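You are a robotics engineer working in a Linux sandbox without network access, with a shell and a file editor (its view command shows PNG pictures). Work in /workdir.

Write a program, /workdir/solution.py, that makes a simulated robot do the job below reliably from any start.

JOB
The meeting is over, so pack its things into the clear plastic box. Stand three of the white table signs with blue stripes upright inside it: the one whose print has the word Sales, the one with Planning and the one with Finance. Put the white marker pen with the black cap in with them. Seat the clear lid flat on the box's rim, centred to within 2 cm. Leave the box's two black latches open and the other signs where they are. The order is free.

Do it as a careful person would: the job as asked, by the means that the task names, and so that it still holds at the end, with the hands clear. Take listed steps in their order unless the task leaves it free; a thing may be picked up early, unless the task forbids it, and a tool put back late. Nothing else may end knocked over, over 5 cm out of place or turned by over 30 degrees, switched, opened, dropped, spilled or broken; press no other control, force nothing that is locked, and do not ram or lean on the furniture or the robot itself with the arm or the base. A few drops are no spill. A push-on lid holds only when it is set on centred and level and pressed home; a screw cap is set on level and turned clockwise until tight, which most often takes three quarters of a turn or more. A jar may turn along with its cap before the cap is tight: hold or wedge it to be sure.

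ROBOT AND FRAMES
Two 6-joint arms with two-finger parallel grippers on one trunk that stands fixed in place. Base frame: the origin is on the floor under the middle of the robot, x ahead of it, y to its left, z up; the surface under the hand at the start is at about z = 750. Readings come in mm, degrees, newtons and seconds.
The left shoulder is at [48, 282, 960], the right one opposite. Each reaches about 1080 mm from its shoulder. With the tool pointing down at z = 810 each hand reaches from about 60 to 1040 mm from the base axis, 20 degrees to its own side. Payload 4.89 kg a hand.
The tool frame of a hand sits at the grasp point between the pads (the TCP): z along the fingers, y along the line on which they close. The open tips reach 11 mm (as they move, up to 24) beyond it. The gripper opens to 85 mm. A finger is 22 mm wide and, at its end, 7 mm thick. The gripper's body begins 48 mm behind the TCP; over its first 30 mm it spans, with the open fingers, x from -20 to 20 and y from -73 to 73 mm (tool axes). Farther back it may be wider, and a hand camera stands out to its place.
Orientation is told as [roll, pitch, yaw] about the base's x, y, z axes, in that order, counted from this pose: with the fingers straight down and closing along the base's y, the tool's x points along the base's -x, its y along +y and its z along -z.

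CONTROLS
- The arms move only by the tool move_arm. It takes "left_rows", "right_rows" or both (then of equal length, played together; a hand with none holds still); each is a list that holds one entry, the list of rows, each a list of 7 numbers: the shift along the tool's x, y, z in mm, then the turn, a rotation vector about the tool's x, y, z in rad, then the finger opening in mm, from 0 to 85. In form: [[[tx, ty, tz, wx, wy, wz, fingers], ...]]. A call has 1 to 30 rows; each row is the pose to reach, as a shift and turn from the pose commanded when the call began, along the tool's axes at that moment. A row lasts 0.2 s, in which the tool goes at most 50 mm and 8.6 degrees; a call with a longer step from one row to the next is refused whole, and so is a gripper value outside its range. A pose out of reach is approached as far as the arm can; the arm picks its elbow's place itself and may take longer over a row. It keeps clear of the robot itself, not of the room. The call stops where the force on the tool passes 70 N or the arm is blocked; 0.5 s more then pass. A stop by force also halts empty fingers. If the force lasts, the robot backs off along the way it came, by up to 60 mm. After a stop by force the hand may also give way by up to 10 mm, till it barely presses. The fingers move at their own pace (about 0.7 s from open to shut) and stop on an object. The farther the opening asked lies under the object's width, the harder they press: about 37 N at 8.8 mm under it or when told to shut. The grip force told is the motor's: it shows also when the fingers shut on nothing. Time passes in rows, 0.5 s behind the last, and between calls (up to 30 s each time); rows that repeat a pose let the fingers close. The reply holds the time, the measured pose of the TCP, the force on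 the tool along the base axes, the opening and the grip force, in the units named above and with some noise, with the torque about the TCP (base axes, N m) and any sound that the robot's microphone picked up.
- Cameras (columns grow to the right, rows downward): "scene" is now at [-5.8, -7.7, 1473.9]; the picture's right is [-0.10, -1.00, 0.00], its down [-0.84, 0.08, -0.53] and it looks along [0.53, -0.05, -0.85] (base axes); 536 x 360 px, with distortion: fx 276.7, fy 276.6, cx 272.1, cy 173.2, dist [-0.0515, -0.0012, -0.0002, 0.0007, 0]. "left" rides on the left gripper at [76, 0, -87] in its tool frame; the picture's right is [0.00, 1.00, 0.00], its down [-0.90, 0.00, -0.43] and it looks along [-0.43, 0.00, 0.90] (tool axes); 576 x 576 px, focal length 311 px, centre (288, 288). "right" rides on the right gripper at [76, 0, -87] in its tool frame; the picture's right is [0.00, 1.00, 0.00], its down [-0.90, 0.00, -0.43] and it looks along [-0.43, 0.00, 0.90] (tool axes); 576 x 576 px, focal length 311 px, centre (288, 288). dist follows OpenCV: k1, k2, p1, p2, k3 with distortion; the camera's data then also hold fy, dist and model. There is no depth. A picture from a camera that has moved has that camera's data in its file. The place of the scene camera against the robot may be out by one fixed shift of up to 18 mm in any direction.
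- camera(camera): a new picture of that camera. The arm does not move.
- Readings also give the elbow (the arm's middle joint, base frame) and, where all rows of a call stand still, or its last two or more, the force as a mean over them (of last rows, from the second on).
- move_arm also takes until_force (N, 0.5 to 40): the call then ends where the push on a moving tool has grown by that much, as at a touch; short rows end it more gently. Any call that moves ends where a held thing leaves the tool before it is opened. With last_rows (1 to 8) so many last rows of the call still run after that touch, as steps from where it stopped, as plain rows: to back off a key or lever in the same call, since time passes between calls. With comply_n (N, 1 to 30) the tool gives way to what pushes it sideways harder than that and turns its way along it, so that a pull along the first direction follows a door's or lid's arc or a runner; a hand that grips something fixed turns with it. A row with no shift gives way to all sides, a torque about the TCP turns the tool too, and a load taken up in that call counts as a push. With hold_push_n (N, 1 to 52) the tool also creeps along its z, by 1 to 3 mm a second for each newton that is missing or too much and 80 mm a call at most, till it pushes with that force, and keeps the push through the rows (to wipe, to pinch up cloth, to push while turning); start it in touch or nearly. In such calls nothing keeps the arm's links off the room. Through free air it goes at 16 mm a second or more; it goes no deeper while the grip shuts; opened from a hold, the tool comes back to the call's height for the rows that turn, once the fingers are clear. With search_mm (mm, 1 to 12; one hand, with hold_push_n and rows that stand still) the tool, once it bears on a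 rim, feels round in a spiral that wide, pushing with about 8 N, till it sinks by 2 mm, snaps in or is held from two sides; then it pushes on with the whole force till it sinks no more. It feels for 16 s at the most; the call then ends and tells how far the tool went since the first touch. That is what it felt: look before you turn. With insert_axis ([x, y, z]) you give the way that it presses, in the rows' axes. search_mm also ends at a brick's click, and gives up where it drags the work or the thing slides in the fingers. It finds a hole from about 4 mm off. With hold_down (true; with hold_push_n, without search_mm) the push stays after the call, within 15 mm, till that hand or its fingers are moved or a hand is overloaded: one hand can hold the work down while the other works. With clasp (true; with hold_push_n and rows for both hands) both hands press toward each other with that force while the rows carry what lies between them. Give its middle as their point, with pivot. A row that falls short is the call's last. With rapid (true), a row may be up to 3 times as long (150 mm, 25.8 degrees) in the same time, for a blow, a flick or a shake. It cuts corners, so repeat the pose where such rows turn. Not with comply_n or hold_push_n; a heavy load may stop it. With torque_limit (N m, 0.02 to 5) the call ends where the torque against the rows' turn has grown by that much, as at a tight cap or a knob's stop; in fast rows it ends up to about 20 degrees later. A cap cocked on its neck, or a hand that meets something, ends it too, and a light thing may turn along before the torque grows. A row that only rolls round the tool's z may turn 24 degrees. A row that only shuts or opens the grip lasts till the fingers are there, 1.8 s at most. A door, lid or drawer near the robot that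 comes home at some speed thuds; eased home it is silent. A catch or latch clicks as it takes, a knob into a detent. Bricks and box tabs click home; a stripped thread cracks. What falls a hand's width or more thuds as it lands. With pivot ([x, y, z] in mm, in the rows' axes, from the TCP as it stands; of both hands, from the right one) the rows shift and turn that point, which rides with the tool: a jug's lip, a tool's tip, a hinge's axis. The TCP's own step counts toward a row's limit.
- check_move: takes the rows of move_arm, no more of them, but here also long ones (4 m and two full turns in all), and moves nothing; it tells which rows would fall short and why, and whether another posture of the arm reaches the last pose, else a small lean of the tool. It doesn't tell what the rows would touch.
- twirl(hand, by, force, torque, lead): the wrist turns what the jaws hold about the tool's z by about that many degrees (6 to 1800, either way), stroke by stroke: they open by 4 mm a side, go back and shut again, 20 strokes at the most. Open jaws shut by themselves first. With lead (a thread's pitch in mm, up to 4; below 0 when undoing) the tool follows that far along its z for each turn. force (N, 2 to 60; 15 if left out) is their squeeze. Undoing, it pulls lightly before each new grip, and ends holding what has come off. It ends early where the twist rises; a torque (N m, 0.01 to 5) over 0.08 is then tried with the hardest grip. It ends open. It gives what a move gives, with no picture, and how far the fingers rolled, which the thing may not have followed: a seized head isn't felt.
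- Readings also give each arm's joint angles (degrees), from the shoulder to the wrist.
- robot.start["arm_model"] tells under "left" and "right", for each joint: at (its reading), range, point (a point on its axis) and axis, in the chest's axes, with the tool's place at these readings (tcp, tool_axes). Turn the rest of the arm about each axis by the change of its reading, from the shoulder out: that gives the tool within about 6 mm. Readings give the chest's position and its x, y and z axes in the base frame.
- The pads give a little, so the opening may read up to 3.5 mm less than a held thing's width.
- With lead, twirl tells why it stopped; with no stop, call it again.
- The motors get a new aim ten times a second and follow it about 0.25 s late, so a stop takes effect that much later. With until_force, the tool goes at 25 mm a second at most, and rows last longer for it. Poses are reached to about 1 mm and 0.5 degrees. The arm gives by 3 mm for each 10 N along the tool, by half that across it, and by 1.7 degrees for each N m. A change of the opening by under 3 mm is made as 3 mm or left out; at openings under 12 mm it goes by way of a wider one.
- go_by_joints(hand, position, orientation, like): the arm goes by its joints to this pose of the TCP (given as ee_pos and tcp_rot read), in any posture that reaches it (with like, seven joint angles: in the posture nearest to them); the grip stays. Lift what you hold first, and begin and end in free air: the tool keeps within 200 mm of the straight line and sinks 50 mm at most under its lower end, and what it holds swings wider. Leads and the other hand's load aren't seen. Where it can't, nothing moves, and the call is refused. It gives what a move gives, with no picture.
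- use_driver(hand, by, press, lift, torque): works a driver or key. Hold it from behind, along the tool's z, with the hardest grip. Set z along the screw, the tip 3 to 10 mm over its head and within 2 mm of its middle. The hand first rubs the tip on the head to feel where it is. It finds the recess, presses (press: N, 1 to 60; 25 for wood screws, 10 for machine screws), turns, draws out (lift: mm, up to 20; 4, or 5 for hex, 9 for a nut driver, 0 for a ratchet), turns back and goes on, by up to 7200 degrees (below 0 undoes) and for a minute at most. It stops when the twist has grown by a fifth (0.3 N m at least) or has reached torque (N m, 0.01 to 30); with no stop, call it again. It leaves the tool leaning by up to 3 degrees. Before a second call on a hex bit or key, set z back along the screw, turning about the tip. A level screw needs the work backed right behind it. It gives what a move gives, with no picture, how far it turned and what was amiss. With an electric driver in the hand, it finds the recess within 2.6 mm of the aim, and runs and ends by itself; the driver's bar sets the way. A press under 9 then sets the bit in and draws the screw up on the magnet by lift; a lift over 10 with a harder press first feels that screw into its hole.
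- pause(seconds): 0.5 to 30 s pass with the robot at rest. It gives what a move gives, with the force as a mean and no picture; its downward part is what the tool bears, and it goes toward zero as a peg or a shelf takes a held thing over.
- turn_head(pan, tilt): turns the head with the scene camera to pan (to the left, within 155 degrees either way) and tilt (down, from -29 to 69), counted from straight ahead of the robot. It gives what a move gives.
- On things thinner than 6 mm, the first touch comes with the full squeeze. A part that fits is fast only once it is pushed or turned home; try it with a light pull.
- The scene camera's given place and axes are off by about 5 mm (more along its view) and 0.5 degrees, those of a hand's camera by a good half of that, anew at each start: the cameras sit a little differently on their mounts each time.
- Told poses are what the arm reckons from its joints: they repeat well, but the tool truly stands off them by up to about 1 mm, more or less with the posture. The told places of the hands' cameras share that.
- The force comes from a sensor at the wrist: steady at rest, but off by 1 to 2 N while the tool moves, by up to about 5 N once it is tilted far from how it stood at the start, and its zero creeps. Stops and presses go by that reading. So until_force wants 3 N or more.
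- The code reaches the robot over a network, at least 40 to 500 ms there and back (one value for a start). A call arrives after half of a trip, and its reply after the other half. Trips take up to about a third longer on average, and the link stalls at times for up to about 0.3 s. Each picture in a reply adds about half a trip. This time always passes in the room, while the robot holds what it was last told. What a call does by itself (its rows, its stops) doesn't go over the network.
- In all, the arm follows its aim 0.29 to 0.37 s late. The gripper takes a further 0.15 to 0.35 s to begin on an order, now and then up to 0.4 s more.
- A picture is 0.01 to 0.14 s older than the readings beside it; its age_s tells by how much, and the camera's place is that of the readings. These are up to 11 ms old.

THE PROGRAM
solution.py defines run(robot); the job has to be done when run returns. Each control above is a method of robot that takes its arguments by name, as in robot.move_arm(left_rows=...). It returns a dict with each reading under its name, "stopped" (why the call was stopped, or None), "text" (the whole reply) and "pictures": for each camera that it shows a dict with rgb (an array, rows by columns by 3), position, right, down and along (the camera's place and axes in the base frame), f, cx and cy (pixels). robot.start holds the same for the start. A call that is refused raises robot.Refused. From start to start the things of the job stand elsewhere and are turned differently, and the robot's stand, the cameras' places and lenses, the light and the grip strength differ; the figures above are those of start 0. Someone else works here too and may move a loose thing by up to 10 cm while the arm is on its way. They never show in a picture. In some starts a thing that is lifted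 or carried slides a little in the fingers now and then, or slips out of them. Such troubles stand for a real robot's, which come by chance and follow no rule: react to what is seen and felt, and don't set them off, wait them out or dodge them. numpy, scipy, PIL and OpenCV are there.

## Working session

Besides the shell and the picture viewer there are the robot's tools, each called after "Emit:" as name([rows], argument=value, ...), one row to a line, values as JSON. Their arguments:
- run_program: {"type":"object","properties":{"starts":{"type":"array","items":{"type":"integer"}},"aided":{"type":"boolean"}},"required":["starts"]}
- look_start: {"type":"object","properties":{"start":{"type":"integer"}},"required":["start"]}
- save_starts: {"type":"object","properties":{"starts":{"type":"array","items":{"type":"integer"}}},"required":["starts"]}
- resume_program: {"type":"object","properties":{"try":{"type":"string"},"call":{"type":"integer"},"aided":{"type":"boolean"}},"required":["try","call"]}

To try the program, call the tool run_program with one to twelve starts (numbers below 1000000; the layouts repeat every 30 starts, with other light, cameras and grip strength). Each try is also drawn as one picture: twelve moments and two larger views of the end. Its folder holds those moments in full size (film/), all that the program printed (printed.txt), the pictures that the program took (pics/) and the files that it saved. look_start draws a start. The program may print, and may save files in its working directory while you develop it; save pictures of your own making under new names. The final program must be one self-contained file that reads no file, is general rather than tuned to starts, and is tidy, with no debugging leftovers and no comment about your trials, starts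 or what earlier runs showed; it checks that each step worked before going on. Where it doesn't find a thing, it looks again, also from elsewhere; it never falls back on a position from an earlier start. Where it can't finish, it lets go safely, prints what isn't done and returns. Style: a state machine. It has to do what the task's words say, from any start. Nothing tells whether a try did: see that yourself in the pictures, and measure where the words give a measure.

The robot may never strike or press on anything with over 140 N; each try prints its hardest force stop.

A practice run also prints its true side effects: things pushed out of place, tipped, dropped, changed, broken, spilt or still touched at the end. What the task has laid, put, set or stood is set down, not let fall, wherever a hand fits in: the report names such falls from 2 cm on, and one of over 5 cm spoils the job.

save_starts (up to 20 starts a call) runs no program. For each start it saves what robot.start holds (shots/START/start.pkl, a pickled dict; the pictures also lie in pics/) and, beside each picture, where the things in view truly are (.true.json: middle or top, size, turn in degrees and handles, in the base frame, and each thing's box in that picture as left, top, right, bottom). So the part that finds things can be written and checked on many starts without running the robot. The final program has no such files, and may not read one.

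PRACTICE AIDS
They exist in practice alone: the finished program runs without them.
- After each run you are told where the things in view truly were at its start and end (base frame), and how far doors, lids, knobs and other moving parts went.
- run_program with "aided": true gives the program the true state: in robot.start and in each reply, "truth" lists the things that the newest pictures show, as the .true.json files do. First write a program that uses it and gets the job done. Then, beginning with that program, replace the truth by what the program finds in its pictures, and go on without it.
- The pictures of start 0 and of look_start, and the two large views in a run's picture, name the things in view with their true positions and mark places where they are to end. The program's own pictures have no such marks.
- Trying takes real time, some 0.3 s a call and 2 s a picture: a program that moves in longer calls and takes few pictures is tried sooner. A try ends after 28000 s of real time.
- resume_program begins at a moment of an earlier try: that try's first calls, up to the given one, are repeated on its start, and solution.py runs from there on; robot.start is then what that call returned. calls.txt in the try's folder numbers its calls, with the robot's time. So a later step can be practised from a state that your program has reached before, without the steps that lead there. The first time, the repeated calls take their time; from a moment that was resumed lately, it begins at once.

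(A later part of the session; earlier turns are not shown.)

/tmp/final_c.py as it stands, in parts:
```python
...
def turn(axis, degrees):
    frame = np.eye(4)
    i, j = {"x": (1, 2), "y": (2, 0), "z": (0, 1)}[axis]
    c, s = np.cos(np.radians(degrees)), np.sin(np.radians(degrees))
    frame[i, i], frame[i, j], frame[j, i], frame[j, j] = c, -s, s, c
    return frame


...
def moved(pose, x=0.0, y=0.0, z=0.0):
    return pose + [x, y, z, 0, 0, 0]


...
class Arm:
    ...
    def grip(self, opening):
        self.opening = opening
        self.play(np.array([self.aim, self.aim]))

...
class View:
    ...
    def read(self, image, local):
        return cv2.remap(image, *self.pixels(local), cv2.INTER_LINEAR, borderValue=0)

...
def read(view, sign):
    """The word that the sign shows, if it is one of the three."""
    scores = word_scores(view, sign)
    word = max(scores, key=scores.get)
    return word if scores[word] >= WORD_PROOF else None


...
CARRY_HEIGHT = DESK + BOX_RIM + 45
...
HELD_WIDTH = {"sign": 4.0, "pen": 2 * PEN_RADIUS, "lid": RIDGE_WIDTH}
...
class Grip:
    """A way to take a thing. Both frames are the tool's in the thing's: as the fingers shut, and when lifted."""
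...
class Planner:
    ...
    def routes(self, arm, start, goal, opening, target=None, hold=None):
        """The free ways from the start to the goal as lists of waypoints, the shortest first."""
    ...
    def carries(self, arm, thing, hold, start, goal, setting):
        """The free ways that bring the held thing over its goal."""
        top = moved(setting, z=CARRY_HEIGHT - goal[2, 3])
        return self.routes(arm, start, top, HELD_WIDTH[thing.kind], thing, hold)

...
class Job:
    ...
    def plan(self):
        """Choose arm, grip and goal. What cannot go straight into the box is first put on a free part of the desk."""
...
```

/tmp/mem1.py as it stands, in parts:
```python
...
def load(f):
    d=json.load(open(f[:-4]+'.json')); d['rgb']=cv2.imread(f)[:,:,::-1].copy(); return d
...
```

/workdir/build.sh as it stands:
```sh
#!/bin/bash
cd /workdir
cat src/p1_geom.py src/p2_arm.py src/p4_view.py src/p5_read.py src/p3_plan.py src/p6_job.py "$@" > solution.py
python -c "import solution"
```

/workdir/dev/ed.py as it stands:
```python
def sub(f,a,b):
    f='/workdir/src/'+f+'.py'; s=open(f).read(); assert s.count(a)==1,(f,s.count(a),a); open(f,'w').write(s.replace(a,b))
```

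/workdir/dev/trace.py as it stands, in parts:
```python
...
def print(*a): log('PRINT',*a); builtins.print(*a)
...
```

```bash
cd /workdir && sed -n 62,135p runs/058_start152/calls.txt | tr '\n' ';'; echo; cat dev/mont.py | head -30; cat dev/resume.py; sed -n 1050,1420p solution.py
```

```text
62 125.0 s camera;63 126.2 s move_arm;64 126.4 s check_move;65 133.1 s move_arm;66 134.8 s move_arm;67 136.6 s move_arm;68 138.2 s move_arm;69 140.1 s move_arm;70 142.2 s pause;71 142.3 s check_move;72 144.8 s move_arm;73 145.3 s check_move;74 148.1 s move_arm;75 148.2 s camera;76 148.7 s check_move;77 152.4 s move_arm;78 152.5 s camera;79 153.0 s check_move;80 156.1 s move_arm;81 156.2 s camera;82 156.7 s check_move;83 161.1 s move_arm;84 161.2 s camera;85 162.4 s check_move;86 165.2 s move_arm;87 165.3 s camera;88 166.1 s check_move;89 169.3 s move_arm;90 169.3 s camera;91 171.1 s check_move;92 175.2 s move_arm;93 175.3 s camera;94 176.6 s move_arm;95 176.7 s check_move;96 183.0 s move_arm;97 184.3 s move_arm;98 185.7 s move_arm;99 187.4 s move_arm;100 190.8 s move_arm;101 190.9 s check_move;102 195.8 s move_arm;103 200.8 s move_arm;104 200.9 s check_move;105 201.0 s camera;106 204.3 s move_arm;107 206.0 s move_arm;108 206.1 s check_move;109 207.8 s move_arm;110 208.3 s check_move;111 213.5 s move_arm;112 213.6 s check_move;113 220.3 s move_arm;114 223.8 s move_arm;115 225.6 s move_arm;116 227.1 s move_arm;117 229.9 s move_arm;118 230.4 s check_move;119 233.5 s move_arm;120 233.6 s camera;121 234.4 s check_move;122 237.9 s move_arm;123 238.0 s camera;124 238.9 s check_move;125 242.0 s move_arm;126 242.1 s camera;127 242.6 s check_move;128 246.7 s move_arm;129 246.8 s camera;130 247.2 s check_move;131 250.4 s move_arm;132 250.5 s camera;133 250.9 s check_move;134 254.7 s move_arm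;135 254.8 s camera;
import cv2,numpy as np,sys,glob
out=sys.argv[1]; cols=int(sys.argv[2]); sc=float(sys.argv[3]); fs=sys.argv[4:]
ims=[]
for f in fs:
    i=cv2.imread(f); i=cv2.resize(i,None,fx=sc,fy=sc,interpolation=cv2.INTER_AREA if sc<1 else cv2.INTER_CUBIC)
    cv2.putText(i,f.split('/')[-1][:-4],(4,16),0,.5,(0,255,255),1); ims.append(i)
H=max(i.shape[0] for i in ims);W=max(i.shape[1] for i in ims)
ims=[cv2.copyMakeBorder(i,0,H-i.shape[0],0,W-i.shape[1],0) for i in ims]
while len(ims)%cols: ims.append(np.zeros_like(ims[0]))
cv2.imwrite(out,np.vstack([np.hstack(ims[k:k+cols]) for k in range(0,len(ims),cols)]))


# ======== practice only: go on from a resumed moment at which all is packed and only the lid is left
def run(robot):
    spy=Spy(robot); now=dict(robot.start)
    spy.start=pickle.load(open('/workdir/shots/139/start.pkl','rb'))
    spy.start['truth']=[]
    job=Job(spy); job.link.last.update({k:v for k,v in now.items() if k!='pictures'})
    for a in job.arms: a.aim=a.pose
    Job.packed=lambda s:True
    Job.undone=lambda s:[] if s.done(s.lid) else ['lid']
    _choose=Job.choose
    def choose(s):
        s.pen.searches=9; s.pen.tries=99
        for t in s.signs:
            if not t.name: t.name='other sign'
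        if not s.screen.lost and not s.box.lost and not s.lid.lost: s.surveys=99
        return _choose(s)
    Job.choose=choose
    _feel=Arm.feel
    def feel(s,goal,*a,**k):
        r=_feel(s,goal,*a,**k); log('      feel',r,'left',(s.aim[:3]-goal[:3]).round(1).tolist()); return r
    Arm.feel=feel
    _pic=Arm.picture
    def pic(s):
        p=_pic(s)
        if s.load is not None: log('      HELD',[(t['centre'],t['tilt']) for t in spy.truth if t['name']=='clear box lid'],'model',fr(s.frame@inverse(job.transfer.grip.hold)),'w',s.width)
        return p
    Arm.picture=pic
    globals()['MAX_SETBACKS']=3
    job.lid.tries=1
    try: job.run()
    except Exception: log(traceback.format_exc()); builtins.print('CRASH',traceback.format_exc()[-600:])
    pickle.dump({a.name:(a.mount,a.lens_steps,a.lens_error) for a in job.arms},open('lens.pkl','wb'))
    pickle.dump(SIGHTS,open('sights.pkl','wb'))
PRINT_LINE = 0.5
LID_ROLL, LID_HOVER = 16.0, 30.0
RIGHTING_TILT, RIGHTING_OPENING = 26.0, 12.0


@dataclass
class Grip:
    """A way to take a thing. Both frames are the tool's in the thing's: as the fingers shut, and when lifted."""
    cost: float
    opening: float
    reach: np.ndarray
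    hold: np.ndarray
    by_foot: bool = False
    slack: float = 8.0  # how far short of its depth the hand may be stopped by a touch


def sign_grips():
    """Pinches of the top edge and, for a sign that has fallen over, of the foot."""
    for along, flip, pitch in itertools.product(
            (0, -30, 30, -60, 60, -80, 80, -90, 90), (0, 180), (0, -15, 15, -30, 30, -42, 42)):
        hand, cost = turn("z", flip) @ turn("y", pitch) @ DOWN, abs(along) / 12 + abs(pitch) / 8
        for roll in (0, -10, 10, -18, 18, -26, 26, -33, 33, -38, 38):
            edge, pads = shift(along, 0, SIGN_TOP - 15), hand @ shift(z=-10 if roll else 0)
            yield Grip(cost + abs(roll) / 2.2, 34.0, edge @ turn("x", roll) @ pads, edge @ pads)
        for side, roll in itertools.product((-1, 1), (0, 10, 20, 30, -10, -20)) if abs(pitch) <= 15 else ():
            overlap = 14 - 11 * np.sin(np.radians(abs(pitch)))
            edge = shift(along, side * (SIGN_FOOT - overlap / 2), 2) @ turn("x", -90 * side)
            pads = hand @ shift(z=overlap / 2 - tip_reach(4))
            reach = edge @ turn("x", -side * roll) @ pads
            yield Grip(cost + max(roll / 2.2, -roll), 30.0, reach, edge @ pads, by_foot=True)


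def pen_grips():
    """Grips across the pen, with the fingertips just clear of what it lies on."""
    for along, flip, pitch, roll in itertools.product(
            (0, -18, 18, -36, 36, -50, 50), (0, 180), (0, -15, 15, -30, 30, -45, 45), (0, -8, 8, -14, 14, -19, 19)):
        hand = turn("x", roll) @ turn("z", flip) @ turn("y", pitch) @ DOWN
        corners = [(x, y, 0) for x in (-11, 11) for y in (-23, 23)]
        beyond = (PEN_RADIUS - 1.0 + apply(hand, corners)[:, 2].min()) / -hand[2, 2]
        tool = shift(along, 0, PEN_RADIUS) @ hand @ shift(z=beyond - tip_reach(2 * PEN_RADIUS))
        yield Grip(abs(along) / 9 + abs(pitch) / 7 + abs(roll) / 2.5, 34.0, tool, tool)


def lid_grips():
    """Pinches of the ridge round the lid. The outer finger reaches its lower edge, so that the lid does not droop.

    Those with less roll are for the low side of a leaning lid, where the desk is in that finger's way.
    """
    for side, flip, along, roll in itertools.product(
            (0, 90, 180, 270), (0, 180), (0, -30, 30, -60, 60), (LID_ROLL, LID_ROLL / 2, 0)):
        edge = LID_HALF[0 if side % 180 else 1] - RIDGE_WIDTH / 2
        tool = shift(along, edge, 11) @ turn("x", -roll) @ DOWN
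        outer, inner = apply(tool, [(0, y * (RIDGE_WIDTH / 2 + 2), tip_reach(RIDGE_WIDTH)) for y in (1, -1)])[:, 2]
        tool = turn("z", side) @ tool @ shift(z=min(outer, inner - LID_PANEL) / -tool[2, 2]) @ turn("z", flip)
        cost = abs(along) / 3 + (25 if side % 180 else 0) + 2 * (LID_ROLL - roll)
        yield Grip(cost, 42.0, tool, tool, slack=4.5 if roll == LID_ROLL else 6.5)


def side_steps():
    """Level ways, straight or round one corner, to a place at which a thing may be raised."""
    for x, y in itertools.product(range(-140, 141, 35), range(-440, 441, 40)):
        if x or y:
            yield np.array([(x, y)], float)
        if abs(x) > 50 and abs(y) > 100:
            yield np.array([(0, y), (x, y)], float)


SIDE_STEPS = list(side_steps())
GRIPS = {"sign": list(sign_grips()), "pen": list(pen_grips()), "lid": list(lid_grips())}


@dataclass
class Plan:
    """How one arm takes a thing and where it sets it down."""
    arm: Arm
    thing: Thing
    grip: Grip
    opening: float
    grasp: np.ndarray
    hover: np.ndarray = None
    exit: list = None
    goal: np.ndarray = None
    setting: np.ndarray = None
    barred: list = field(default_factory=list)  # setting poses that are out of reach or have failed
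    setbacks: int = 0

    def retreat(self, start, over):
        """The way of the opened hand from where it let go; it slides off a foot before it rises."""
        return [backed(start, 25), backed(start, 50), moved(backed(start, 50), z=170)] if self.grip.by_foot else [over]


def riding(frames, points):
    return points @ frames[:, :3, :3].transpose(0, 2, 1) + frames[:, None, :3, 3]


def least_gap(points, radii, things):
    """For each row of balls, their least distance from the things."""
    distance = np.full(points.shape[0] * points.shape[1], 500.0)
    for thing in things:
        distance = np.minimum(distance, thing.distance(points.reshape(-1, 3)))
    return (distance.reshape(points.shape[:2]) - radii).min(1)


def tightness(room):
    return 0.7 * np.maximum(0.0, 16 - room)


class Planner:
    """Chooses grips, places and ways that keep an arm and its load clear while the other arm is parked."""

    def __init__(self, arms, things, screen, box):
        self.arms, self.things, self.screen, self.box = arms, things, screen, box
        self.partner_body = {arm: spatial.KDTree(other.parked_body()) for arm, other in zip(arms, arms[::-1])}

    def obstacles(self, target=None):
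        return [thing for thing in self.things if thing is not target and not thing.lost]

    def inside_desk(self, points):
        """How far each point lies within the desk's edges."""
        level = apply(inverse(self.screen.frame), points)[..., :2]
        return np.minimum(level - DESK_LOW, DESK_HIGH - level).min(-1)

    def leeway(self, load):
        """How much nearer than usual the load may come to the screen: the lid has to go where the box stands."""
        if load.kind != "lid" or self.box.lost:
            return 0.0
        balls = BALLS["lid"]
        over_box = apply(self.box.frame @ shift(z=LID_SEAT + LID_HOVER), balls[:, :3])
        return max(0.0, MARGIN + 3 - least_gap(over_box[None], balls[:, 3], [self.screen])[0])

    def clearance(self, arm, poses, opening, target=None, hold=None):
        """Free room at each pose, far below zero out of reach.

        The fingers may touch the target; with a hold, the target rides along with the hand
        and has to stay over the desk.
        """
        frames = frames_of(np.atleast_2d(poses))
        lower, upper, reached, _ = arm.links(frames)
        room = np.full(len(frames), -1000.0)
        if not reached.any():
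            return room
        frames, lower, upper = frames[reached], lower[reached], upper[reached]
        others = self.obstacles(target)
        hand, fingers = hand_balls(opening, arm.mount[:3, 3]), finger_balls(opening)
        palms, tips = riding(frames, hand[:, :3]), riding(frames, fingers[:, :3])
        above_tips = fingers[:, 2] < fingers[:, 2].max() - 1
        gaps = [least_gap(palms, hand[:, 3], self.obstacles() if hold is None else others),
                least_gap(tips[:, above_tips], fingers[above_tips, 3], others),
                least_gap(lower, LINK_RADIUS, others),
                (palms[..., 2] - hand[:, 3]).min(1) - DESK,
                (tips[..., 2] - fingers[:, 3]).min(1) - DESK + 20,
                lower[..., 2].min(1) - LINK_RADIUS - DESK]
        body = [palms[:, hand[:, 3] > 15], lower]
        if hold is not None:
            load = BALLS[target.kind]
            points = riding(frames @ inverse(hold), load[:, :3])
            gaps.append(least_gap(points, load[:, 3], [other for other in others if other is not self.screen]))
            gaps.append(least_gap(points, load[:, 3], [self.screen]) + self.leeway(target))
            gaps.append(np.linalg.norm(points[:, ::3, None] - upper[:, None], axis=3).min((1, 2)) - LINK_RADIUS - 30)
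            gaps.append(self.inside_desk(points.mean(1)) + 10)
            body.append(points[:, ::3])
        gaps.append(self.partner_body[arm].query(np.concatenate(body, 1))[0].min(1) - 2 * LINK_RADIUS - 25)
        room[reached] = np.minimum.reduce(gaps)
        return room

    def path_room(self, arm, waypoints, opening, target=None, hold=None):
        return self.clearance(arm, sample_path(waypoints, 12, 4), opening, target, hold).min()

    def routes(self, arm, start, goal, opening, target=None, hold=None):
        """The free ways from the start to the goal as lists of waypoints, the shortest first."""
        ends = self.clearance(arm, [start, goal], opening, target, hold)
        if ends[1] < -2:
            return
        wanted = min(20.0, ends[1] - 2, max(ends[0], -20) - 2)
        ways = [[goal]]
        for height in max(start[2], goal[2]) + np.array([0, 50, 110, 190]):
            up, over = at_height(start, height), at_height(goal, height)
            ways.append([up, over, goal])
            for back in (70, 170):
                ways.append([moved(up, x=-back), moved(over, x=-back), moved(goal, x=-back), goal])
                ways.append([moved(start, x=-back), moved(up, x=-back), over, goal])
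            for x in (480, 600):
                ways.append([up, np.r_[x, arm.side * 220, height, (start[3:] + goal[3:]) / 2], over, goal])
        for way in ways:
            if hold is not None:
                way = about([start, *way], inverse(hold)[:3, 3])
            if self.path_room(arm, [start, *way], opening, target, hold) >= wanted:
                yield way

    def hidden(self, thing, eye, heights=(0.15, 0.55)):
        """How much stands between the eye and the thing, at these parts of its height."""
        points = apply(thing.frame, [(along * EXTENTS[thing.kind], 0, up * HEIGHTS[thing.kind])
                                     for along in np.linspace(-0.6, 0.6, 5) for up in heights])
        rays = (eye + (points - eye) * np.linspace(0.1, 0.9, 30)[:, None, None]).reshape(-1, 3)
        return sum(OPACITY[other.kind] * np.mean((other.distance(rays) < 5).reshape(30, -1).any(0))
                   for other in self.obstacles(thing))

    def looks(self, thing, distance, slant):
        """Arms and free poses whose camera sees the thing's face at about this slant, the best first."""
        sights = []
        for bearing, elevation in itertools.product(np.arange(0, 360, 22.5) + heading(thing.frame), range(42, 83, 8)):
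            toward = (turn("z", bearing) @ turn("y", -elevation))[:3, 0]
            eye = thing.middle + distance * toward
            hidden = self.hidden(thing, eye) if thing.name else 5 * self.hidden(thing, eye, [PRINT_LINE])
            stale = sum(15 * max(0, 1 - np.linalg.norm(eye - old) / (0.9 * distance)) for old in thing.eyes)
            cost = (abs(np.degrees(np.arccos(abs(toward @ thing.face))) - slant) / 4 + max(0, 50 - elevation) / 6
                    + 3 * abs(toward @ thing.frame[:3, 0]) + hidden + stale)
            sights.append((cost, bearing, eye, toward))
        sights.sort(key=lambda sight: sight[0])
        options = []
        for arm in self.arms:
            costs, poses = [], []
            for (cost, bearing, eye, toward), spin in itertools.product(sights[:48], range(0, 360, 45)):
                frame = turn("z", bearing + spin) @ DOWN
                line = frame[:3, :3] @ arm.mount[:3, :3] @ SIGHT
                axis = np.cross(toward, line)
                angle = np.arctan2(np.linalg.norm(axis), -toward @ line)
                frame[:3, :3] = Rotation.from_rotvec(axis / np.sinc(angle / np.pi)).as_matrix() @ frame[:3, :3]
                frame[:3, 3] = eye - frame[:3, :3] @ arm.mount[:3, 3]
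                costs.append(cost + np.degrees(angle) / 12)
                poses.append(pose_of(frame))
            for cost, pose, room in zip(costs, poses, self.clearance(arm, poses, OPEN)):
                if room >= 25 and pose[2] >= LOOK_HEIGHT:
                    pose = arm.unwound(pose)
                    travel = np.linalg.norm(pose[:3] - arm.aim[:3]) / 250 + abs(pose[5] - arm.aim[5]) / 60
                    options.append((cost + travel, arm, pose))
        return [option[1:] for option in sorted(options, key=lambda option: option[0])]

    def free_places(self, thing):
        """Costs and frames of roomy places on the desk at which the thing could be put down."""
        frames = np.array([self.screen.frame @ standing(x, y, yaw, 0) for x in range(-660, 500, 60)
                           for y in range(150, 560, 50) for yaw in range(0, 180, 30)])
        points = riding(frames, BALLS[thing.kind][::2, :3])
        room = np.minimum(least_gap(points + [0, 0, 5], 0, self.obstacles(thing)), self.inside_desk(points).min(1))
        costs = np.linalg.norm(frames[:, :2, 3] - thing.place[:2], axis=1) / 100 + np.maximum(0, 90 - room) / 8
        return [(costs[k], frames[k]) for k in np.argsort(costs) if room[k] >= 30][:250]

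    def settings(self, arm, thing, grip, start, goals):
        """Cost, goal and hand's pose for each free way to set the held thing down, the best first."""
        attitudes = [np.eye(4)]
        if grip.by_foot:
            attitudes = [tipped(np.sign(grip.hold[1, 3]) * RIGHTING_TILT)]
        elif thing.kind == "pen":
            attitudes = [shift(z=PEN_RADIUS) @ turn("x", roll) @ shift(z=-PEN_RADIUS) for roll in range(-27, 28, 9)]
        options = []
        for (cost, goal), flip, attitude in itertools.product(goals, (0, 180), attitudes):
            tool = goal @ turn("z", flip) @ attitude @ grip.hold
            slant = abs(np.degrees(np.arcsin(tool[2, 1]))) if thing.kind == "pen" else 0
            if slant < 20:
                options.append((cost + slant / 5, goal, pose_of(tool)))
        if not options:
            return []
        poses = arm.unwound([pose for _, _, pose in options], start)
        rises = np.array([CARRY_HEIGHT - goal[2, 3] for _, goal, _ in options])
        low = moved(poses, z=LID_HOVER if thing.kind == "lid" else 12 * grip.by_foot)
        opening = RIGHTING_OPENING if grip.by_foot else grip.opening - 4
        room = self.clearance(arm, low, opening, thing, grip.hold)
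        for part in (0.5, 1.0):
            free = room >= MARGIN - 2
            if free.any():
                raised = poses[free] + np.outer(part * rises[free], [0, 0, 1, 0, 0, 0])
                room[free] = np.minimum(room[free], self.clearance(arm, raised, opening, thing, grip.hold))
        found = [(cost + tightness(free) + abs(pose[5] - start[5]) / 60, goal, pose)
                 for (cost, goal, _), pose, free in zip(options, poses, room) if free >= MARGIN - 2]
        return sorted(found, key=lambda option: option[0])

    def carries(self, arm, thing, hold, start, goal, setting):
        """The free ways that bring the held thing over its goal."""
        top = moved(setting, z=CARRY_HEIGHT - goal[2, 3])
        return self.routes(arm, start, top, HELD_WIDTH[thing.kind], thing, hold)

    def transfer(self, thing, goals, by_foot, snug):
        """The cheapest plan that takes the thing to one of the goals, or None. A snug one needs less room."""
        grips = [grip for grip in GRIPS[thing.kind] if grip.by_foot == by_foot]
        opening, margin = (SNUG_OPENING[thing.kind], SNUG_MARGIN) if snug else (grips[0].opening, MARGIN)
        frames = thing.frame @ np.array([grip.reach for grip in grips])
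        poses = np.array([pose_of(frame) for frame in frames])
        costs = np.array([grip.cost for grip in grips])
        if thing.kind == "lid":
            tips = lattice([0], [-opening / 2 - FINGER_END, opening / 2 + FINGER_END], [tip_reach(opening)], 0)
            in_desk = DESK - riding(frames, tips[:, :3])[..., 2].min(1)
            costs += 20 * np.maximum(0, in_desk + 1 - [grip.slack for grip in grips])
        for miss in thing.misses:
            costs += 10 * np.maximum(0, 1 - np.linalg.norm(np.c_[poses[:, :3] - miss[:3],
                                                                 wrap(poses[:, 3:] - miss[3:])], axis=1) / 30)
        ranked = []
        for arm in self.arms:
            room = self.clearance(arm, poses, opening, thing)
            total = costs + (1 + 5 * snug) * tightness(room) + np.linalg.norm(thing.place[:2] - arm.base[:2]) / 150
            ranked += [(total[k], k, arm) for k in np.flatnonzero((room >= margin) & (frames[:, 2, 2] < -0.3))]
        best, best_cost, cheapest_goal = None, np.inf, min((cost for cost, _ in goals), default=np.inf)
        for cost, k, arm in sorted(ranked, key=lambda entry: entry[0])[:40 if len(goals) > 50 else 400]:
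            if cost + cheapest_goal >= best_cost:
                break
            plan = Plan(arm, thing, grips[k], opening, arm.unwound(poses[k]))
            settings = [s for s in self.settings(arm, thing, plan.grip, plan.grasp, goals) if cost + s[0] < best_cost]
            if settings and self.add_approach(plan, margin) and self.add_exit(plan):
                for extra, goal, setting in settings[:3]:
                    if next(self.carries(arm, thing, plan.grip.hold, plan.exit[-1], goal, setting), None):
                        plan.goal, plan.setting, best, best_cost = goal, setting, plan, cost + extra - 1.5
                        break
        return best

    def add_approach(self, plan, margin):
        """Find a pose over the thing from which the open hand can go straight to it."""
        slanted = backed(plan.grasp, min(110 / -frames_of(plan.grasp)[2, 2], 170))
        for hover in (slanted, moved(plan.grasp, z=110)):
            if self.path_room(plan.arm, [hover, plan.grasp], plan.opening, plan.thing) >= margin - 1:
                plan.hover = hover
                return True
        return False

    def add_exit(self, plan):
        """Find a way to bring the gripped thing up to carrying height. Near the desk's edge it is kept low."""
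        thing, grasp = plan.thing, plan.grasp
        level = pose_of(thing.frame @ plan.grip.hold)
        level[5] = grasp[5] + wrap(level[5] - grasp[5])
        rise = max(CARRY_HEIGHT - thing.lowest, 45)
        ways, costs = [[moved(level, z=25), moved(level, z=rise)]], [0.0]
        for legs in SIDE_STEPS:
            near = legs[0] * min(1, 110 / np.linalg.norm(legs[0]))
            ways.append([moved(grasp, *near / 6, 8), moved(grasp, *near / 2, 24),
                         *(moved(level, *leg, LOW_CARRY) for leg in legs), moved(level, *legs[-1], rise)])
            costs.append(2 + 2 * len(legs) + np.linalg.norm(legs[-1]) / 40)
        ends = np.array([way[-2:] for way in ways])
        costs += 0.3 * np.maximum(0, EDGE_ROOM - self.inside_desk(thing.middle + ends[:, 1, :3] - level[:3]))
        held = HELD_WIDTH[thing.kind], thing, plan.grip.hold
        first, best = self.clearance(plan.arm, grasp, *held)[0], np.inf

        def lack(room):
            return max(0, 12 - np.min(room))

        for k in np.argsort(costs):
            if costs[k] + 3 * lack(first) >= best:
                break
            low, high = self.clearance(plan.arm, ends[k], *held)
            if high < MARGIN or costs[k] + 3 * lack(low) >= best:
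                continue
            room = self.clearance(plan.arm, sample_path([grasp, *ways[k]], 10, 4), *held)
            cost = costs[k] + 3 * lack(room) + lack(room[len(room) // 2:])
            if cost < best and room.min() > min(first, 0) - 5:
                plan.exit, best = ways[k], cost
        return plan.exit is not None


# ---------------------------------------------------------------- the job

WORKSPACE = (150, 950, -900, 850)
SURVEY_HEIGHT = DESK + 440
# x, y, pitch and yaw of the hand
SURVEY = {"left": [(330, 320, -5, 0), (520, 500, -10, -90), (660, 380, 20, 0), (600, 200, -25, 0), (520, 130, -10, 90)],
          "right": [(330, -380, -5, 0), (520, -520, -10, 90), (660, -400, 20, 0), (600, -330, -25, 0),
                    (520, -200, -10, -90)]}
SURVEY_SHIFTS = [(0, 0, 0), (60, 80, 25), (-40, -80, -25), (40, -40, 40), (-30, 50, -40)]
# distance and slant of a close look
CLOSE_LOOK = {"sign": (290, 50), "pen": (300, 10), "lid": (400, 10), "box": (430, 10)}
WIDE_LOOK = {"sign": (450, 28), "pen": (450, 28), "lid": (600, 15), "box": (600, 15)}
SIGN_SPACING = 64.0
OTHER_SIGN = "other sign"
MAX_TRIES, MAX_SEARCHES, MAX_PLACES, MAX_SETBACKS, MAX_STEPS = 12, 3, 2, 30, 600


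class State(enum.Enum):
    START = enum.auto()
    SURVEY = enum.auto()
    CHOOSE = enum.auto()
    INSPECT = enum.auto()
    SEARCH = enum.auto()
    PLAN = enum.auto()
    APPROACH = enum.auto()
    TAKE = enum.auto()
```

```bash
cd /workdir && cd runs/058_start152 && python ../../dev/mont.py /tmp/m152.png 3 0.7 pics/075_left.png pics/107_left.png pics/111_left.png pics/125_left.png film/05_196s.png film/06_260s.png; cd /workdir; sed -n 1035,1050p solution.py; cat dev/replay.py | head -40; ./build.sh dev/trace.py
```

```text
    scores = word_scores(view, sign)
    word = max(scores, key=scores.get)
    return word if scores[word] >= WORD_PROOF else None


# ---------------------------------------------------------------- planning

MARGIN, SNUG_MARGIN = 7.0, 2.0
CARRY_HEIGHT = DESK + BOX_RIM + 45
LOW_CARRY, EDGE_ROOM = 33.0, 160.0
HELD_WIDTH = {"sign": 4.0, "pen": 2 * PEN_RADIUS, "lid": RIDGE_WIDTH}
SNUG_OPENING = {"sign": 24.0, "pen": 26.0, "lid": 38.0}
LOOK_HEIGHT = DESK + 175
SIGHT = np.array([0.0, -0.26, 0.9656])
OPACITY = {"sign": 25, "pen": 0, "lid": 4, "box": 6, "screen": 40, "shelf": 40, "stand": 40}
PRINT_LINE = 0.5
from fake import *
NAMES={'sign':'table sign','pen':'marker pen','lid':'clear box lid','box':'clear storage box'}
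def miss(th,truth):
    c=[t for t in truth if t['name']==NAMES.get(th.kind)]
    if not c: return None,None
    m=th.middle if th.kind!='pen' else apply(th.frame,[-9,0,9.5])
    t=min(c,key=lambda t:np.linalg.norm(t['centre']-m)); yaw=t['yaw']+(90 if th.kind=='pen' else 0)
    e=m-t['centre']+[0,0,{'box':2}.get(th.kind,0)]
    return float(np.linalg.norm(e)+abs(np.radians(wrap(heading(th.frame)-yaw,180)))*EXTENTS[th.kind]*.5),t
def job_of(rec):
    j=Job(FR(0)); j.things[:]=[Thing(k,f,n,lost=l) for k,f,n,l in rec['things']]; j.box,j.lid,j.pen,j.screen=j.things[:4]
    return j,j.things[rec['index']]
def records(pats,name='sights'):
    for pat in pats:
        for d in sorted(glob.glob('/workdir/runs/%s/%s.pkl'%(pat,name))):
            r=d.split('/')[-2]; A=arms_of(r)
            for rec in pickle.load(open(d,'rb')): rec['run']=r; rec['arms']=A; yield rec
```

View /tmp/m152.png

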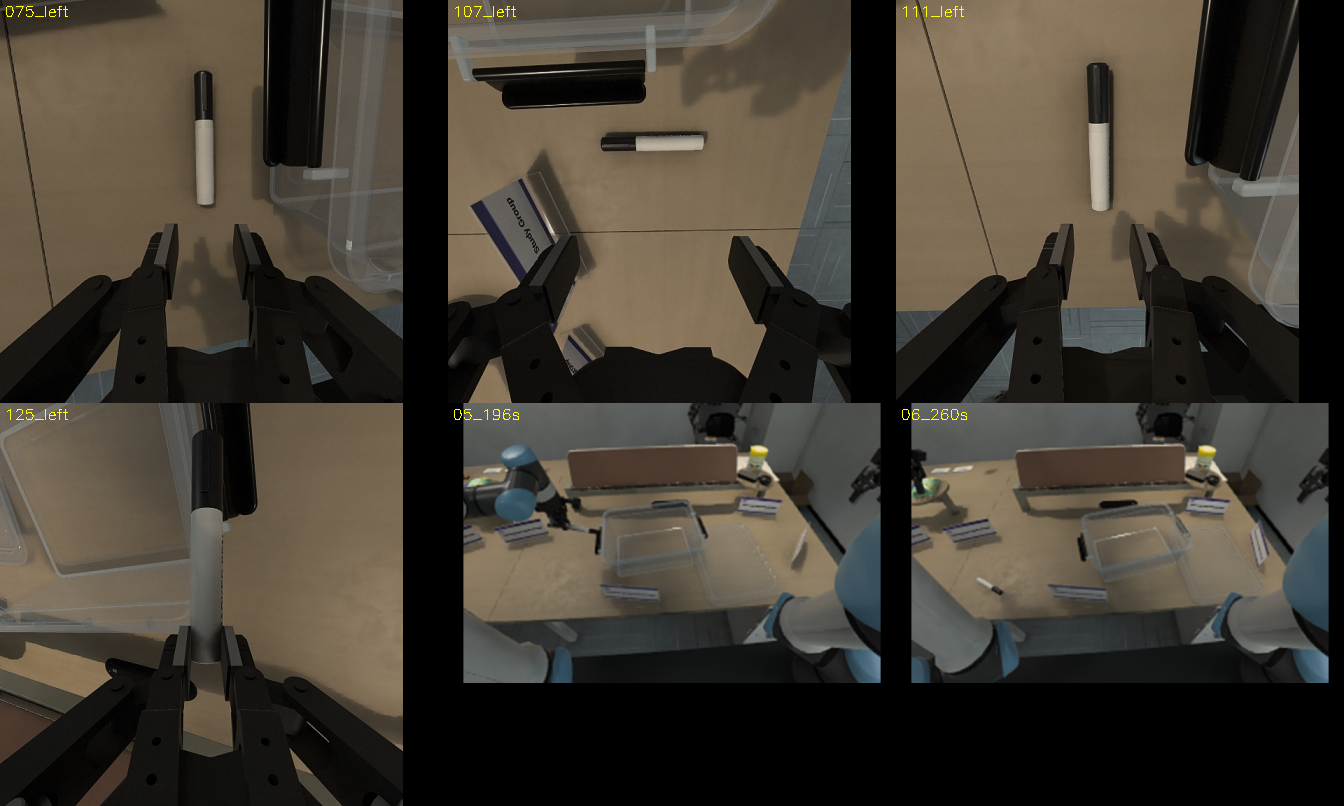

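Emit:
run_program(starts=[152], aided=true)

```text
start 152: the program ran to its end; ended at 443 s after 220 calls; force stops 0; side effects: none; picture: runs/059_start152/film.png
truly, at the start (base frame, mm): table sign middle [793.0, -499.0, 804.0], turned -102.0 degrees; storage box top [609.0, 238.0, 754.0], turned -89.0 degrees; table sign middle [537.0, -593.0, 804.0], turned 141.0 degrees; table sign middle [356.0, 124.0, 804.0], turned -99.0 degrees; marker pen middle [558.0, 480.0, 759.0], turned -90.0 degrees; clear box lid middle [514.0, -241.0, 758.0], turned 8.0 degrees; rim of the clear storage box top [609.0, 238.0, 881.0], turned -89.0 degrees; right latch of the clear box middle [614.0, 30.0, 860.0], turned to 158.0 degrees (shut 0.0, open 158.0); clear storage box middle [609.0, 238.0, 822.0], turned -89.0 degrees
truly, at the end (base frame, mm): table sign middle [601.0, 273.0, 808.0], turned -89.0 degrees; storage box top [601.0, 238.0, 754.0], turned -89.0 degrees; table sign middle [665.0, 276.0, 808.0], turned 91.0 degrees; table sign middle [537.0, 273.0, 808.0], turned -89.0 degrees; marker pen middle [594.0, 128.0, 764.0], turned -88.0 degrees; clear box lid middle [602.0, 239.0, 889.0], turned 91.0 degrees; rim of the clear storage box top [601.0, 238.0, 881.0], turned -89.0 degrees; left latch of the clear box middle [598.0, 446.0, 860.0], turned to 158.0 degrees (shut 0.0, open 158.0)
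truly, parts that move: right latch of the clear box turns from 0 (shut) to 158 (open) degrees: 158 at the start, 158 to 158 on the way, 158 at the end; left latch of the clear box turns from 0 (shut) to 158 (open) degrees: 158 at the start, 158 to 158 on the way, 158 at the end; earbud case lid turns from 0 (shut) to 100 (open) degrees: -0 at the start, -0 to -0 on the way, -0 at the end; canister flap turns from 0 (shut) to 130 (open) degrees: -0 at the start, -0 to -0 on the way, -0 at the end; drawer key turns from 0 (shut) to 90 (open) degrees: 90 at the start, 90 to 90 on the way, 90 at the end; right cable flap turns from 0 (shut) to 100 (open) degrees: -0 at the start, -0 to -0 on the way, -0 at the end; power bank button slides from 0 (shut) to 1 (open) mm: -0 at the start, -0 to -0 on the way, -0 at the end; right pedestal top drawer slides from 0 (shut) to 360 (open) mm: 0 at the start, 0 to 0 on the way, 0 at the end
All is packed and the lid is seated.
```

```bash
cd /workdir && cat > solution.py <<'E'
def run(robot):
    s=robot.start
    print({k:s[k] for k in ('left_ee_pos','left_tcp_rot','left_gripper_width','left_ft_force','left_torque')})
    for cam in ('left','scene'):
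        r=robot.camera(camera=cam)
        print([{k:t[k] for k in t if k in('name','centre','tilt','yaw')} for t in r.get('truth',[]) if 'pen' in t['name'] or t['name']=='clear storage box'])
E
```

```text
(no output)
```

Emit:
resume_program(try="058_start152", call=100, aided=true)

```text
start 152: the program ran to its end; ended at 191 s after 2 calls; force stops 0; side effects: marker black is still touched; picture: runs/060_start152/film.png
truly, at the start (base frame, mm): table sign middle [793.0, -499.0, 804.0], turned -102.0 degrees; storage box top [609.0, 238.0, 754.0], turned -89.0 degrees; table sign middle [537.0, -593.0, 804.0], turned 141.0 degrees; table sign middle [356.0, 124.0, 804.0], turned -99.0 degrees; marker pen middle [558.0, 480.0, 759.0], turned -90.0 degrees; clear box lid middle [514.0, -241.0, 758.0], turned 8.0 degrees; rim of the clear storage box top [609.0, 238.0, 881.0], turned -89.0 degrees; right latch of the clear box middle [614.0, 30.0, 860.0], turned to 158.0 degrees (shut 0.0, open 158.0); clear storage box middle [609.0, 238.0, 822.0], turned -89.0 degrees
truly, at the end (base frame, mm): table sign middle [793.0, -499.0, 804.0], turned -102.0 degrees; storage box top [609.0, 238.0, 754.0], turned -89.0 degrees; table sign middle [537.0, -593.0, 804.0], turned 141.0 degrees; table sign middle [356.0, 124.0, 804.0], turned -99.0 degrees; marker pen middle [542.0, 508.0, 918.0], turned -161.0 degrees; clear box lid middle [514.0, -241.0, 758.0], turned 8.0 degrees; rim of the clear storage box top [609.0, 238.0, 881.0], turned -89.0 degrees; black marker pen cap middle [589.0, 506.0, 894.0], turned -161.0 degrees; left latch of the clear box middle [604.0, 446.0, 860.0], turned to 158.0 degrees (shut 0.0, open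 158.0); table sign middle [700.0, 650.0, 804.0], turned -76.0 degrees; clear storage box middle [609.0, 238.0, 822.0], turned -89.0 degrees
truly, parts that move: right latch of the clear box turns from 0 (shut) to 158 (open) degrees: 158 at the start, 158 to 158 on the way, 158 at the end; left latch of the clear box turns from 0 (shut) to 158 (open) degrees: 158 at the start, 158 to 158 on the way, 158 at the end; earbud case lid turns from 0 (shut) to 100 (open) degrees: -0 at the start, -0 to -0 on the way, -0 at the end; canister flap turns from 0 (shut) to 130 (open) degrees: -0 at the start, -0 to -0 on the way, -0 at the end; drawer key turns from 0 (shut) to 90 (open) degrees: 90 at the start, 90 to 90 on the way, 90 at the end
{'left_ee_pos': [499.9, 509.3, 959.8], 'left_tcp_rot': [0.3, 0.0, 178.4], 'left_gripper_width': 18.9, 'left_ft_force': [-0.2, -0.3, 0.1], 'left_torque': [0.07, -0.02, -0.03]}
[{'name': 'marker pen', 'centre': [541.0, 508.0, 918.0], 'yaw': -161.0, 'tilt': 117}, {'name': 'black marker pen cap', 'centre': [589.0, 506.0, 894.0], 'yaw': -161.0, 'tilt': 117}, {'name': 'clear storage box', 'centre': [609.0, 238.0, 822.0], 'yaw': -89.0, 'tilt': 0}]
[{'name': 'marker pen', 'centre': [542.0, 508.0, 918.0], 'yaw': -161.0, 'tilt': 117}, {'name': 'black marker pen cap', 'centre': [589.0, 506.0, 894.0], 'yaw': -161.0, 'tilt': 117}, {'name': 'clear storage box', 'centre': [609.0, 238.0, 822.0], 'yaw': -89.0, 'tilt': 0}]
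```

```bash
cd /workdir && ./build.sh && cat > /tmp/sw.py <<'E'
import glob,pickle,re,numpy as np,collections
rows=collections.defaultdict(list)
for d in sorted(glob.glob('/workdir/runs/*/sights.pkl')):
    run=d.split('/')[-2]
    try: recs=pickle.load(open(d,'rb'))
    except Exception: continue
    try: log=open(d.replace('sights.pkl','log.txt')).read()
    except Exception: continue
    plans=[(int(m[1]),m[2],np.array(eval(m[3])),m[4]) for m in re.finditer(r"#(\d+)-\d+ t\d+ cpu[\d.]+ PLAN (\w+) \('\w+', (\[.*?\]), '(\w*)'",log)]
    for r in recs:
        if r['state']!='carry': continue
        p=[q for q in plans if q[0]<=r['n']]
        if not p: continue
        n,name,grasp,foot=p[-1]
        th=[t for t in r['things'] if t[2]==name]
        if not th: continue
        kind,F=th[0][:2]
        along=(np.linalg.inv(F)@np.r_[grasp[:3],1])[0]
        nm={'sign':'table sign','pen':'marker pen','lid':'clear box lid'}[kind]
        c=[t for t in r['truth'] if t['name']==nm and t['centre'][2]>880]
        if not c or foot: continue
        tilt=c[0]['tilt']; tilt=abs(tilt-90) if kind=='pen' else tilt
        rows[kind].append((round(along),round(grasp[4]),tilt,c[0]['centre'][2],run))
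for k,v in rows.items():
    print(k,len(v))
    a=np.array([x[:4] for x in v],float)
    if k!='lid':
        for lo,hi in ((0,12),(12,28),(28,45),(45,70),(70,150)):
            m=(abs(a[:,0])>=lo)&(abs(a[:,0])<hi)
            if m.any(): print('  along',lo,hi,'n',m.sum(),'tilt med %.0f max %.0f'%(np.median(a[m,2]),a[m,2].max()),'zmin',a[m,3].min())
    print('  worst',sorted(v,key=lambda x:-x[2])[:8])
E
python /tmp/sw.py; grep -n "CARRY_HEIGHT" solution.py
```

```text
pen 85
  along 0 12 n 69 tilt med 0 max 8 zmin 938.0
  along 12 28 n 5 tilt med 0 max 1 zmin 944.0
  along 28 45 n 8 tilt med 0 max 2 zmin 943.0
  along 45 70 n 3 tilt med 0 max 0 zmin 944.0
  worst [(-5, -15, 8, 938.0, '021_start21'), (-42, 15, 2, 943.0, '038_start62'), (-42, 15, 2, 947.0, '059_start152'), (0, 0, 1, 944.0, '020_start14'), (0, 0, 1, 943.0, '021_start22'), (-18, 0, 1, 944.0, '021_start23'), (0, 0, 1, 942.0, '027_start24'), (0, 0, 1, 943.0, '035_start37')]
sign 255
  along 0 12 n 208 tilt med 0 max 4 zmin 961.0
  along 28 45 n 26 tilt med 0 max 3 zmin 976.0
  along 45 70 n 7 tilt med 1 max 3 zmin 983.0
  along 70 150 n 14 tilt med 0 max 4 zmin 964.0
  worst [(0, 0, 4, 988.0, '020_start15'), (90, 0, 4, 982.0, '045_start91'), (-90, 0, 4, 984.0, '059_start152'), (80, 0, 3, 982.0, '027_start25'), (-30, -15, 3, 985.0, '027_start27'), (61, 0, 3, 983.0, '036_start12'), (-30, 15, 3, 976.0, '038_start63'), (-63, 19, 2, 991.0, '036_start4')]
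lid 97
  worst [(0, 0, 8, 925.0, '033_start14'), (0, 0, 5, 960.0, '020_start14'), (0, 0, 5, 966.0, '021_start22'), (0, 0, 5, 965.0, '021_start22'), (0, -1, 5, 953.0, '033_start12'), (0, 21, 5, 954.0, '033_start9'), (0, -18, 5, 953.0, '045_start93'), (0, 0, 5, 927.0, '055_start109')]
1043:CARRY_HEIGHT = DESK + BOX_RIM + 45
1303:        rises = np.array([CARRY_HEIGHT - goal[2, 3] for _, goal, _ in options])
1318:        top = moved(setting, z=CARRY_HEIGHT - goal[2, 3])
1367:        rise = max(CARRY_HEIGHT - thing.lowest, 45)
```

```bash
cd /workdir && cat > /tmp/ed1.py <<'E'
from ed import sub
sub('p3_plan','''    slack: float = 8.0  # how far short of its depth the hand may be stopped by a touch
''','''    slack: float = 8.0  # how far short of its depth the hand may be stopped by a touch
    sag: float = 0.0    # extra carrying height, since a thing held off its middle may swing down in the pads
''')
sub('p3_plan','''            yield Grip(cost + abs(roll) / 2.2, 34.0, edge @ turn("x", roll) @ pads, edge @ pads)
''','''            yield Grip(cost + abs(roll) / 2.2, 34.0, edge @ turn("x", roll) @ pads, edge @ pads, sag=abs(along) / 3)
''')
sub('p3_plan','''30.0, reach, edge @ pads, by_foot=True)
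''','''30.0, reach, edge @ pads, by_foot=True, sag=abs(along) / 3)
''')
sub('p3_plan','''abs(roll) / 2.5, 34.0, tool, tool)
''','''abs(roll) / 2.5, 34.0, tool, tool, sag=1.5 * abs(along))
''')
sub('p3_plan','''np.array([CARRY_HEIGHT - goal[2, 3] for _, goal, _ in options])''','''np.array([CARRY_HEIGHT + grip.sag - goal[2, 3] for _, goal, _ in options])''')
sub('p3_plan','''    def carries(self, arm, thing, hold, start, goal, setting):''','''    def carries(self, arm, thing, grip, start, goal, setting):''')
sub('p3_plan','''        top = moved(setting, z=CARRY_HEIGHT - goal[2, 3])
        return self.routes(arm, start, top, HELD_WIDTH[thing.kind], thing, hold)''','''        top = moved(setting, z=CARRY_HEIGHT + grip.sag - goal[2, 3])
        return self.routes(arm, start, top, HELD_WIDTH[thing.kind], thing, grip.hold)''')
sub('p3_plan','''self.carries(arm, thing, plan.grip.hold, plan.exit[-1]''','''self.carries(arm, thing, plan.grip, plan.exit[-1]''')
sub('p3_plan','''max(CARRY_HEIGHT - thing.lowest, 45)''','''max(CARRY_HEIGHT + plan.grip.sag - thing.lowest, 45)''')
sub('p6_job','''self.planner.carries(arm, thing, plan.grip.hold, arm.aim''','''self.planner.carries(arm, thing, plan.grip, arm.aim''')
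E
./py /tmp/ed1.py && ./build.sh && awk 'length>120' solution.py; grep -n "carries(" solution.py dev/*.py /tmp/h1.py; sed -n 1428,1445p solution.py; cat /tmp/h1.py | head -50; sed -n 80,120p dev/trace.py; ls shots | tr '\n' ' '; grep -n "PLAN\|SURVEY" runs/059_start152/log.txt | cut -c1-400
```

```text
solution.py:1317:    def carries(self, arm, thing, grip, start, goal, setting):
solution.py:1349:                    if next(self.carries(arm, thing, plan.grip, plan.exit[-1], goal, setting), None):
solution.py:1855:                for way in self.planner.carries(arm, thing, plan.grip, arm.aim, goal, setting)

class Job:
    """The state machine. Each state is the method of its name, and returns the next state."""

    def __init__(self, robot):
        self.link = Link(robot)
        self.arms = [Arm(self.link, "left"), Arm(self.link, "right")]
        self.box, self.lid, self.pen, self.screen = (
            Thing(kind, np.eye(4), kind, lost=True) for kind in ("box", "lid", "pen", "screen"))
        self.things = [self.box, self.lid, self.pen, self.screen, Thing("stand", standing(0, 0, 0))]
        self.planner = Planner(self.arms, self.things, self.screen, self.box)
        self.arm = self.arms[0]     # the one that may be away from its parking pose
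        self.subject = None         # the thing that is being dealt with
        self.just_seen = None
        self.transfer = None
        self.into_box = True
        self.way_out = []
        self.surveys = 0
from fake import *
import multiprocessing as mp, sys
def outline(t):
    if t.kind=='box':
        e=round_rectangle(194,149,35,15)[0]
        return apply(t.frame,np.r_[np.c_[e,np.full(len(e),133.)],np.c_[e*[.82,.76],np.full(len(e),5.)],np.c_[e*[.9,.88],np.full(len(e),100.)],[(s*222,y,108) for s in(-1,1) for y in(-62,0,62)]])
    return t.points()
def free(j,t,gap):
    P=outline(t)
    for o in j.things:
        if o is t or o.kind=='stand': continue
        rad=0 if t.kind=='box' else BALLS[t.kind][:,3]
        if (o.distance(P)-rad).min()<(gap if o.kind!='screen' else -1): return False
        if t.kind=='box' and o.kind in('sign','pen','lid'):
            l=apply(inverse(t.frame),o.points())
            if (np.abs(l[:,:2])<FLOOR_HALF).all(1).any(): return False
    return j.planner.inside_desk(P).min()>-5
def trial(a):
    n,seed,mode=a
    rng=np.random.default_rng(seed*100+n); j=world(n); note=''
    if mode!='none':
        c={'box':[j.box],'lid':[j.lid],'sign':j.wanted_signs,'pen':[j.pen]}[mode]; t=c[rng.integers(len(c))]; F=t.frame.copy()
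        for k in range(60):
            d=rng.uniform(30,100); b=rng.uniform(0,2*np.pi)
            t.frame=shift(d*np.cos(b),d*np.sin(b))@F@turn('z',rng.uniform(-20,20))
            if free(j,t,6): break
        else: t.frame=F
        note='%s %s'%(t.name,fr(t.frame))
    for t in j.things:
        if t.kind in('box','lid','sign','pen','screen'):
            t.frame=shift(*rng.normal(0,1.5,2))@t.frame@turn('z',rng.normal(0,.3))
    j.things[5].frame=j.screen.frame@shift(*SHELF_PLACE)
    seq=[]
    for step in range(40):
        todo=[j.lid] if j.packed() else [t for t in j.contents if not j.done(t)]
        todo=[t for t in todo if t.tries<MAX_TRIES]
        if not j.undone() or not todo: break
        j.subject=t=min(todo,key=j.rank)
        if j.plan() is State.APPROACH:
            p=j.transfer; t.frame=p.goal; t.placed=True
            seq.append(t.name[:3]+('' if j.into_box else '>desk')+('(snug)' if p.opening<p.grip.opening else ''))
        else: seq.append(t.name[:3]+'-none')
    return n,seed,mode,note,seq,j.undone()
if __name__=='__main__':
    seeds=range(int(sys.argv[2])); jobs=[(n,s,m) for m in sys.argv[1].split(',') for n in range(30) for s in seeds]
    bad=0
    with mp.Pool(os.cpu_count()) as pool:
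        for r in pool.imap(trial,jobs):
            if len(r[4])!=5 or r[5]: print(r[:4],' '.join(r[4]),'FAIL' if r[5] else '',flush=True)
            bad+=bool(r[5])
            with open('drift.txt','a') as f: builtins.print(self.link.robot.n,self.name,int(self.load is not None),round(np.linalg.norm(poses[-1][:3]-a0[:3])),*(self.pose-self.aim).round(2),file=f)
        return r
    except Setback as e:
        if 'reach' in str(e): log('   SHORT',poses[-1].round(),self.pose.round(),self.link.last[self.name+'_joint angles'],self.link.last['text'][:300].replace('\n',' '))
        raise
Arm.play=play
HOOK=[]
def run(robot):
    job=Job(Spy(robot))
    for h in HOOK: h(job)
    try: job.run()
    except Exception: log(traceback.format_exc()); builtins.print('CRASH',traceback.format_exc()[-600:])
    pickle.dump({a.name:(a.mount,a.lens_steps,a.lens_error) for a in job.arms},open('lens.pkl','wb'))
    pickle.dump(SIGHTS,open('sights.pkl','wb')); pickle.dump(REDS,open('reds.pkl','wb'))
0 1 10 11 12 13 139 14 15 16 17 18 19 2 20 21 22 23 24 25 26 27 28 29 3 4 5 6 7 8 9 1:#0-2 t6 cpu0.0 START  ->SURVEY
2:#2-34 t49 cpu33.7 SURVEY box(608 238 750 h91 l0.0) lid(514 -241 750 h8 l0.0) pen(568 481 750 h-0 l0.0) screen(892 23 750 h90 l0.0) ?(794 -498 750 h78 l0.0) ?(356 124 750 h81 l0.0) ?(699 650 750 h104 l0.0) ?(537 -593 750 h141 l0.0) lens [[-2.4, 0.1, -0.2, 0.82, -0.72, -0.65], [-0.5, 0.55, 3.45, 1.63, -2.24, -1.58]] 
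15:#58-58 t114 cpu1.2 PLAN pen ('left', [526.0, 486.0, 782.0, 14.0, 15.0, 182.0], '', 'box', '(591 127 754 h-179 l0.0)', 4) ->APPROACH
30:#90-90 t184 cpu0.3 PLAN Sales ('right', [774.0, -588.0, 842.0, 0.0, -0.0, 78.0], '', 'box', '(608 273 754 h91 l0.0)', 4) ->APPROACH
44:#119-119 t247 cpu2.0 PLAN Finance ('left', [356.0, 124.0, 842.0, 0.0, -0.0, 81.0], '', 'box', '(544 271 754 h91 l0.0)', 5) ->APPROACH
59:#148-148 t309 cpu2.1 PLAN Planning ('right', [561.0, -613.0, 842.0, 0.0, 15.0, -39.0], '', 'box', '(672 275 754 h91 l0.0)', 4) ->APPROACH
77:#185-185 t383 cpu0.2 PLAN lid ('right', [494.0, -101.0, 777.0, -16.0, -0.0, 8.0], '', 'box', '(609 238 881 h91 l0.0)', 2) ->APPROACH
```

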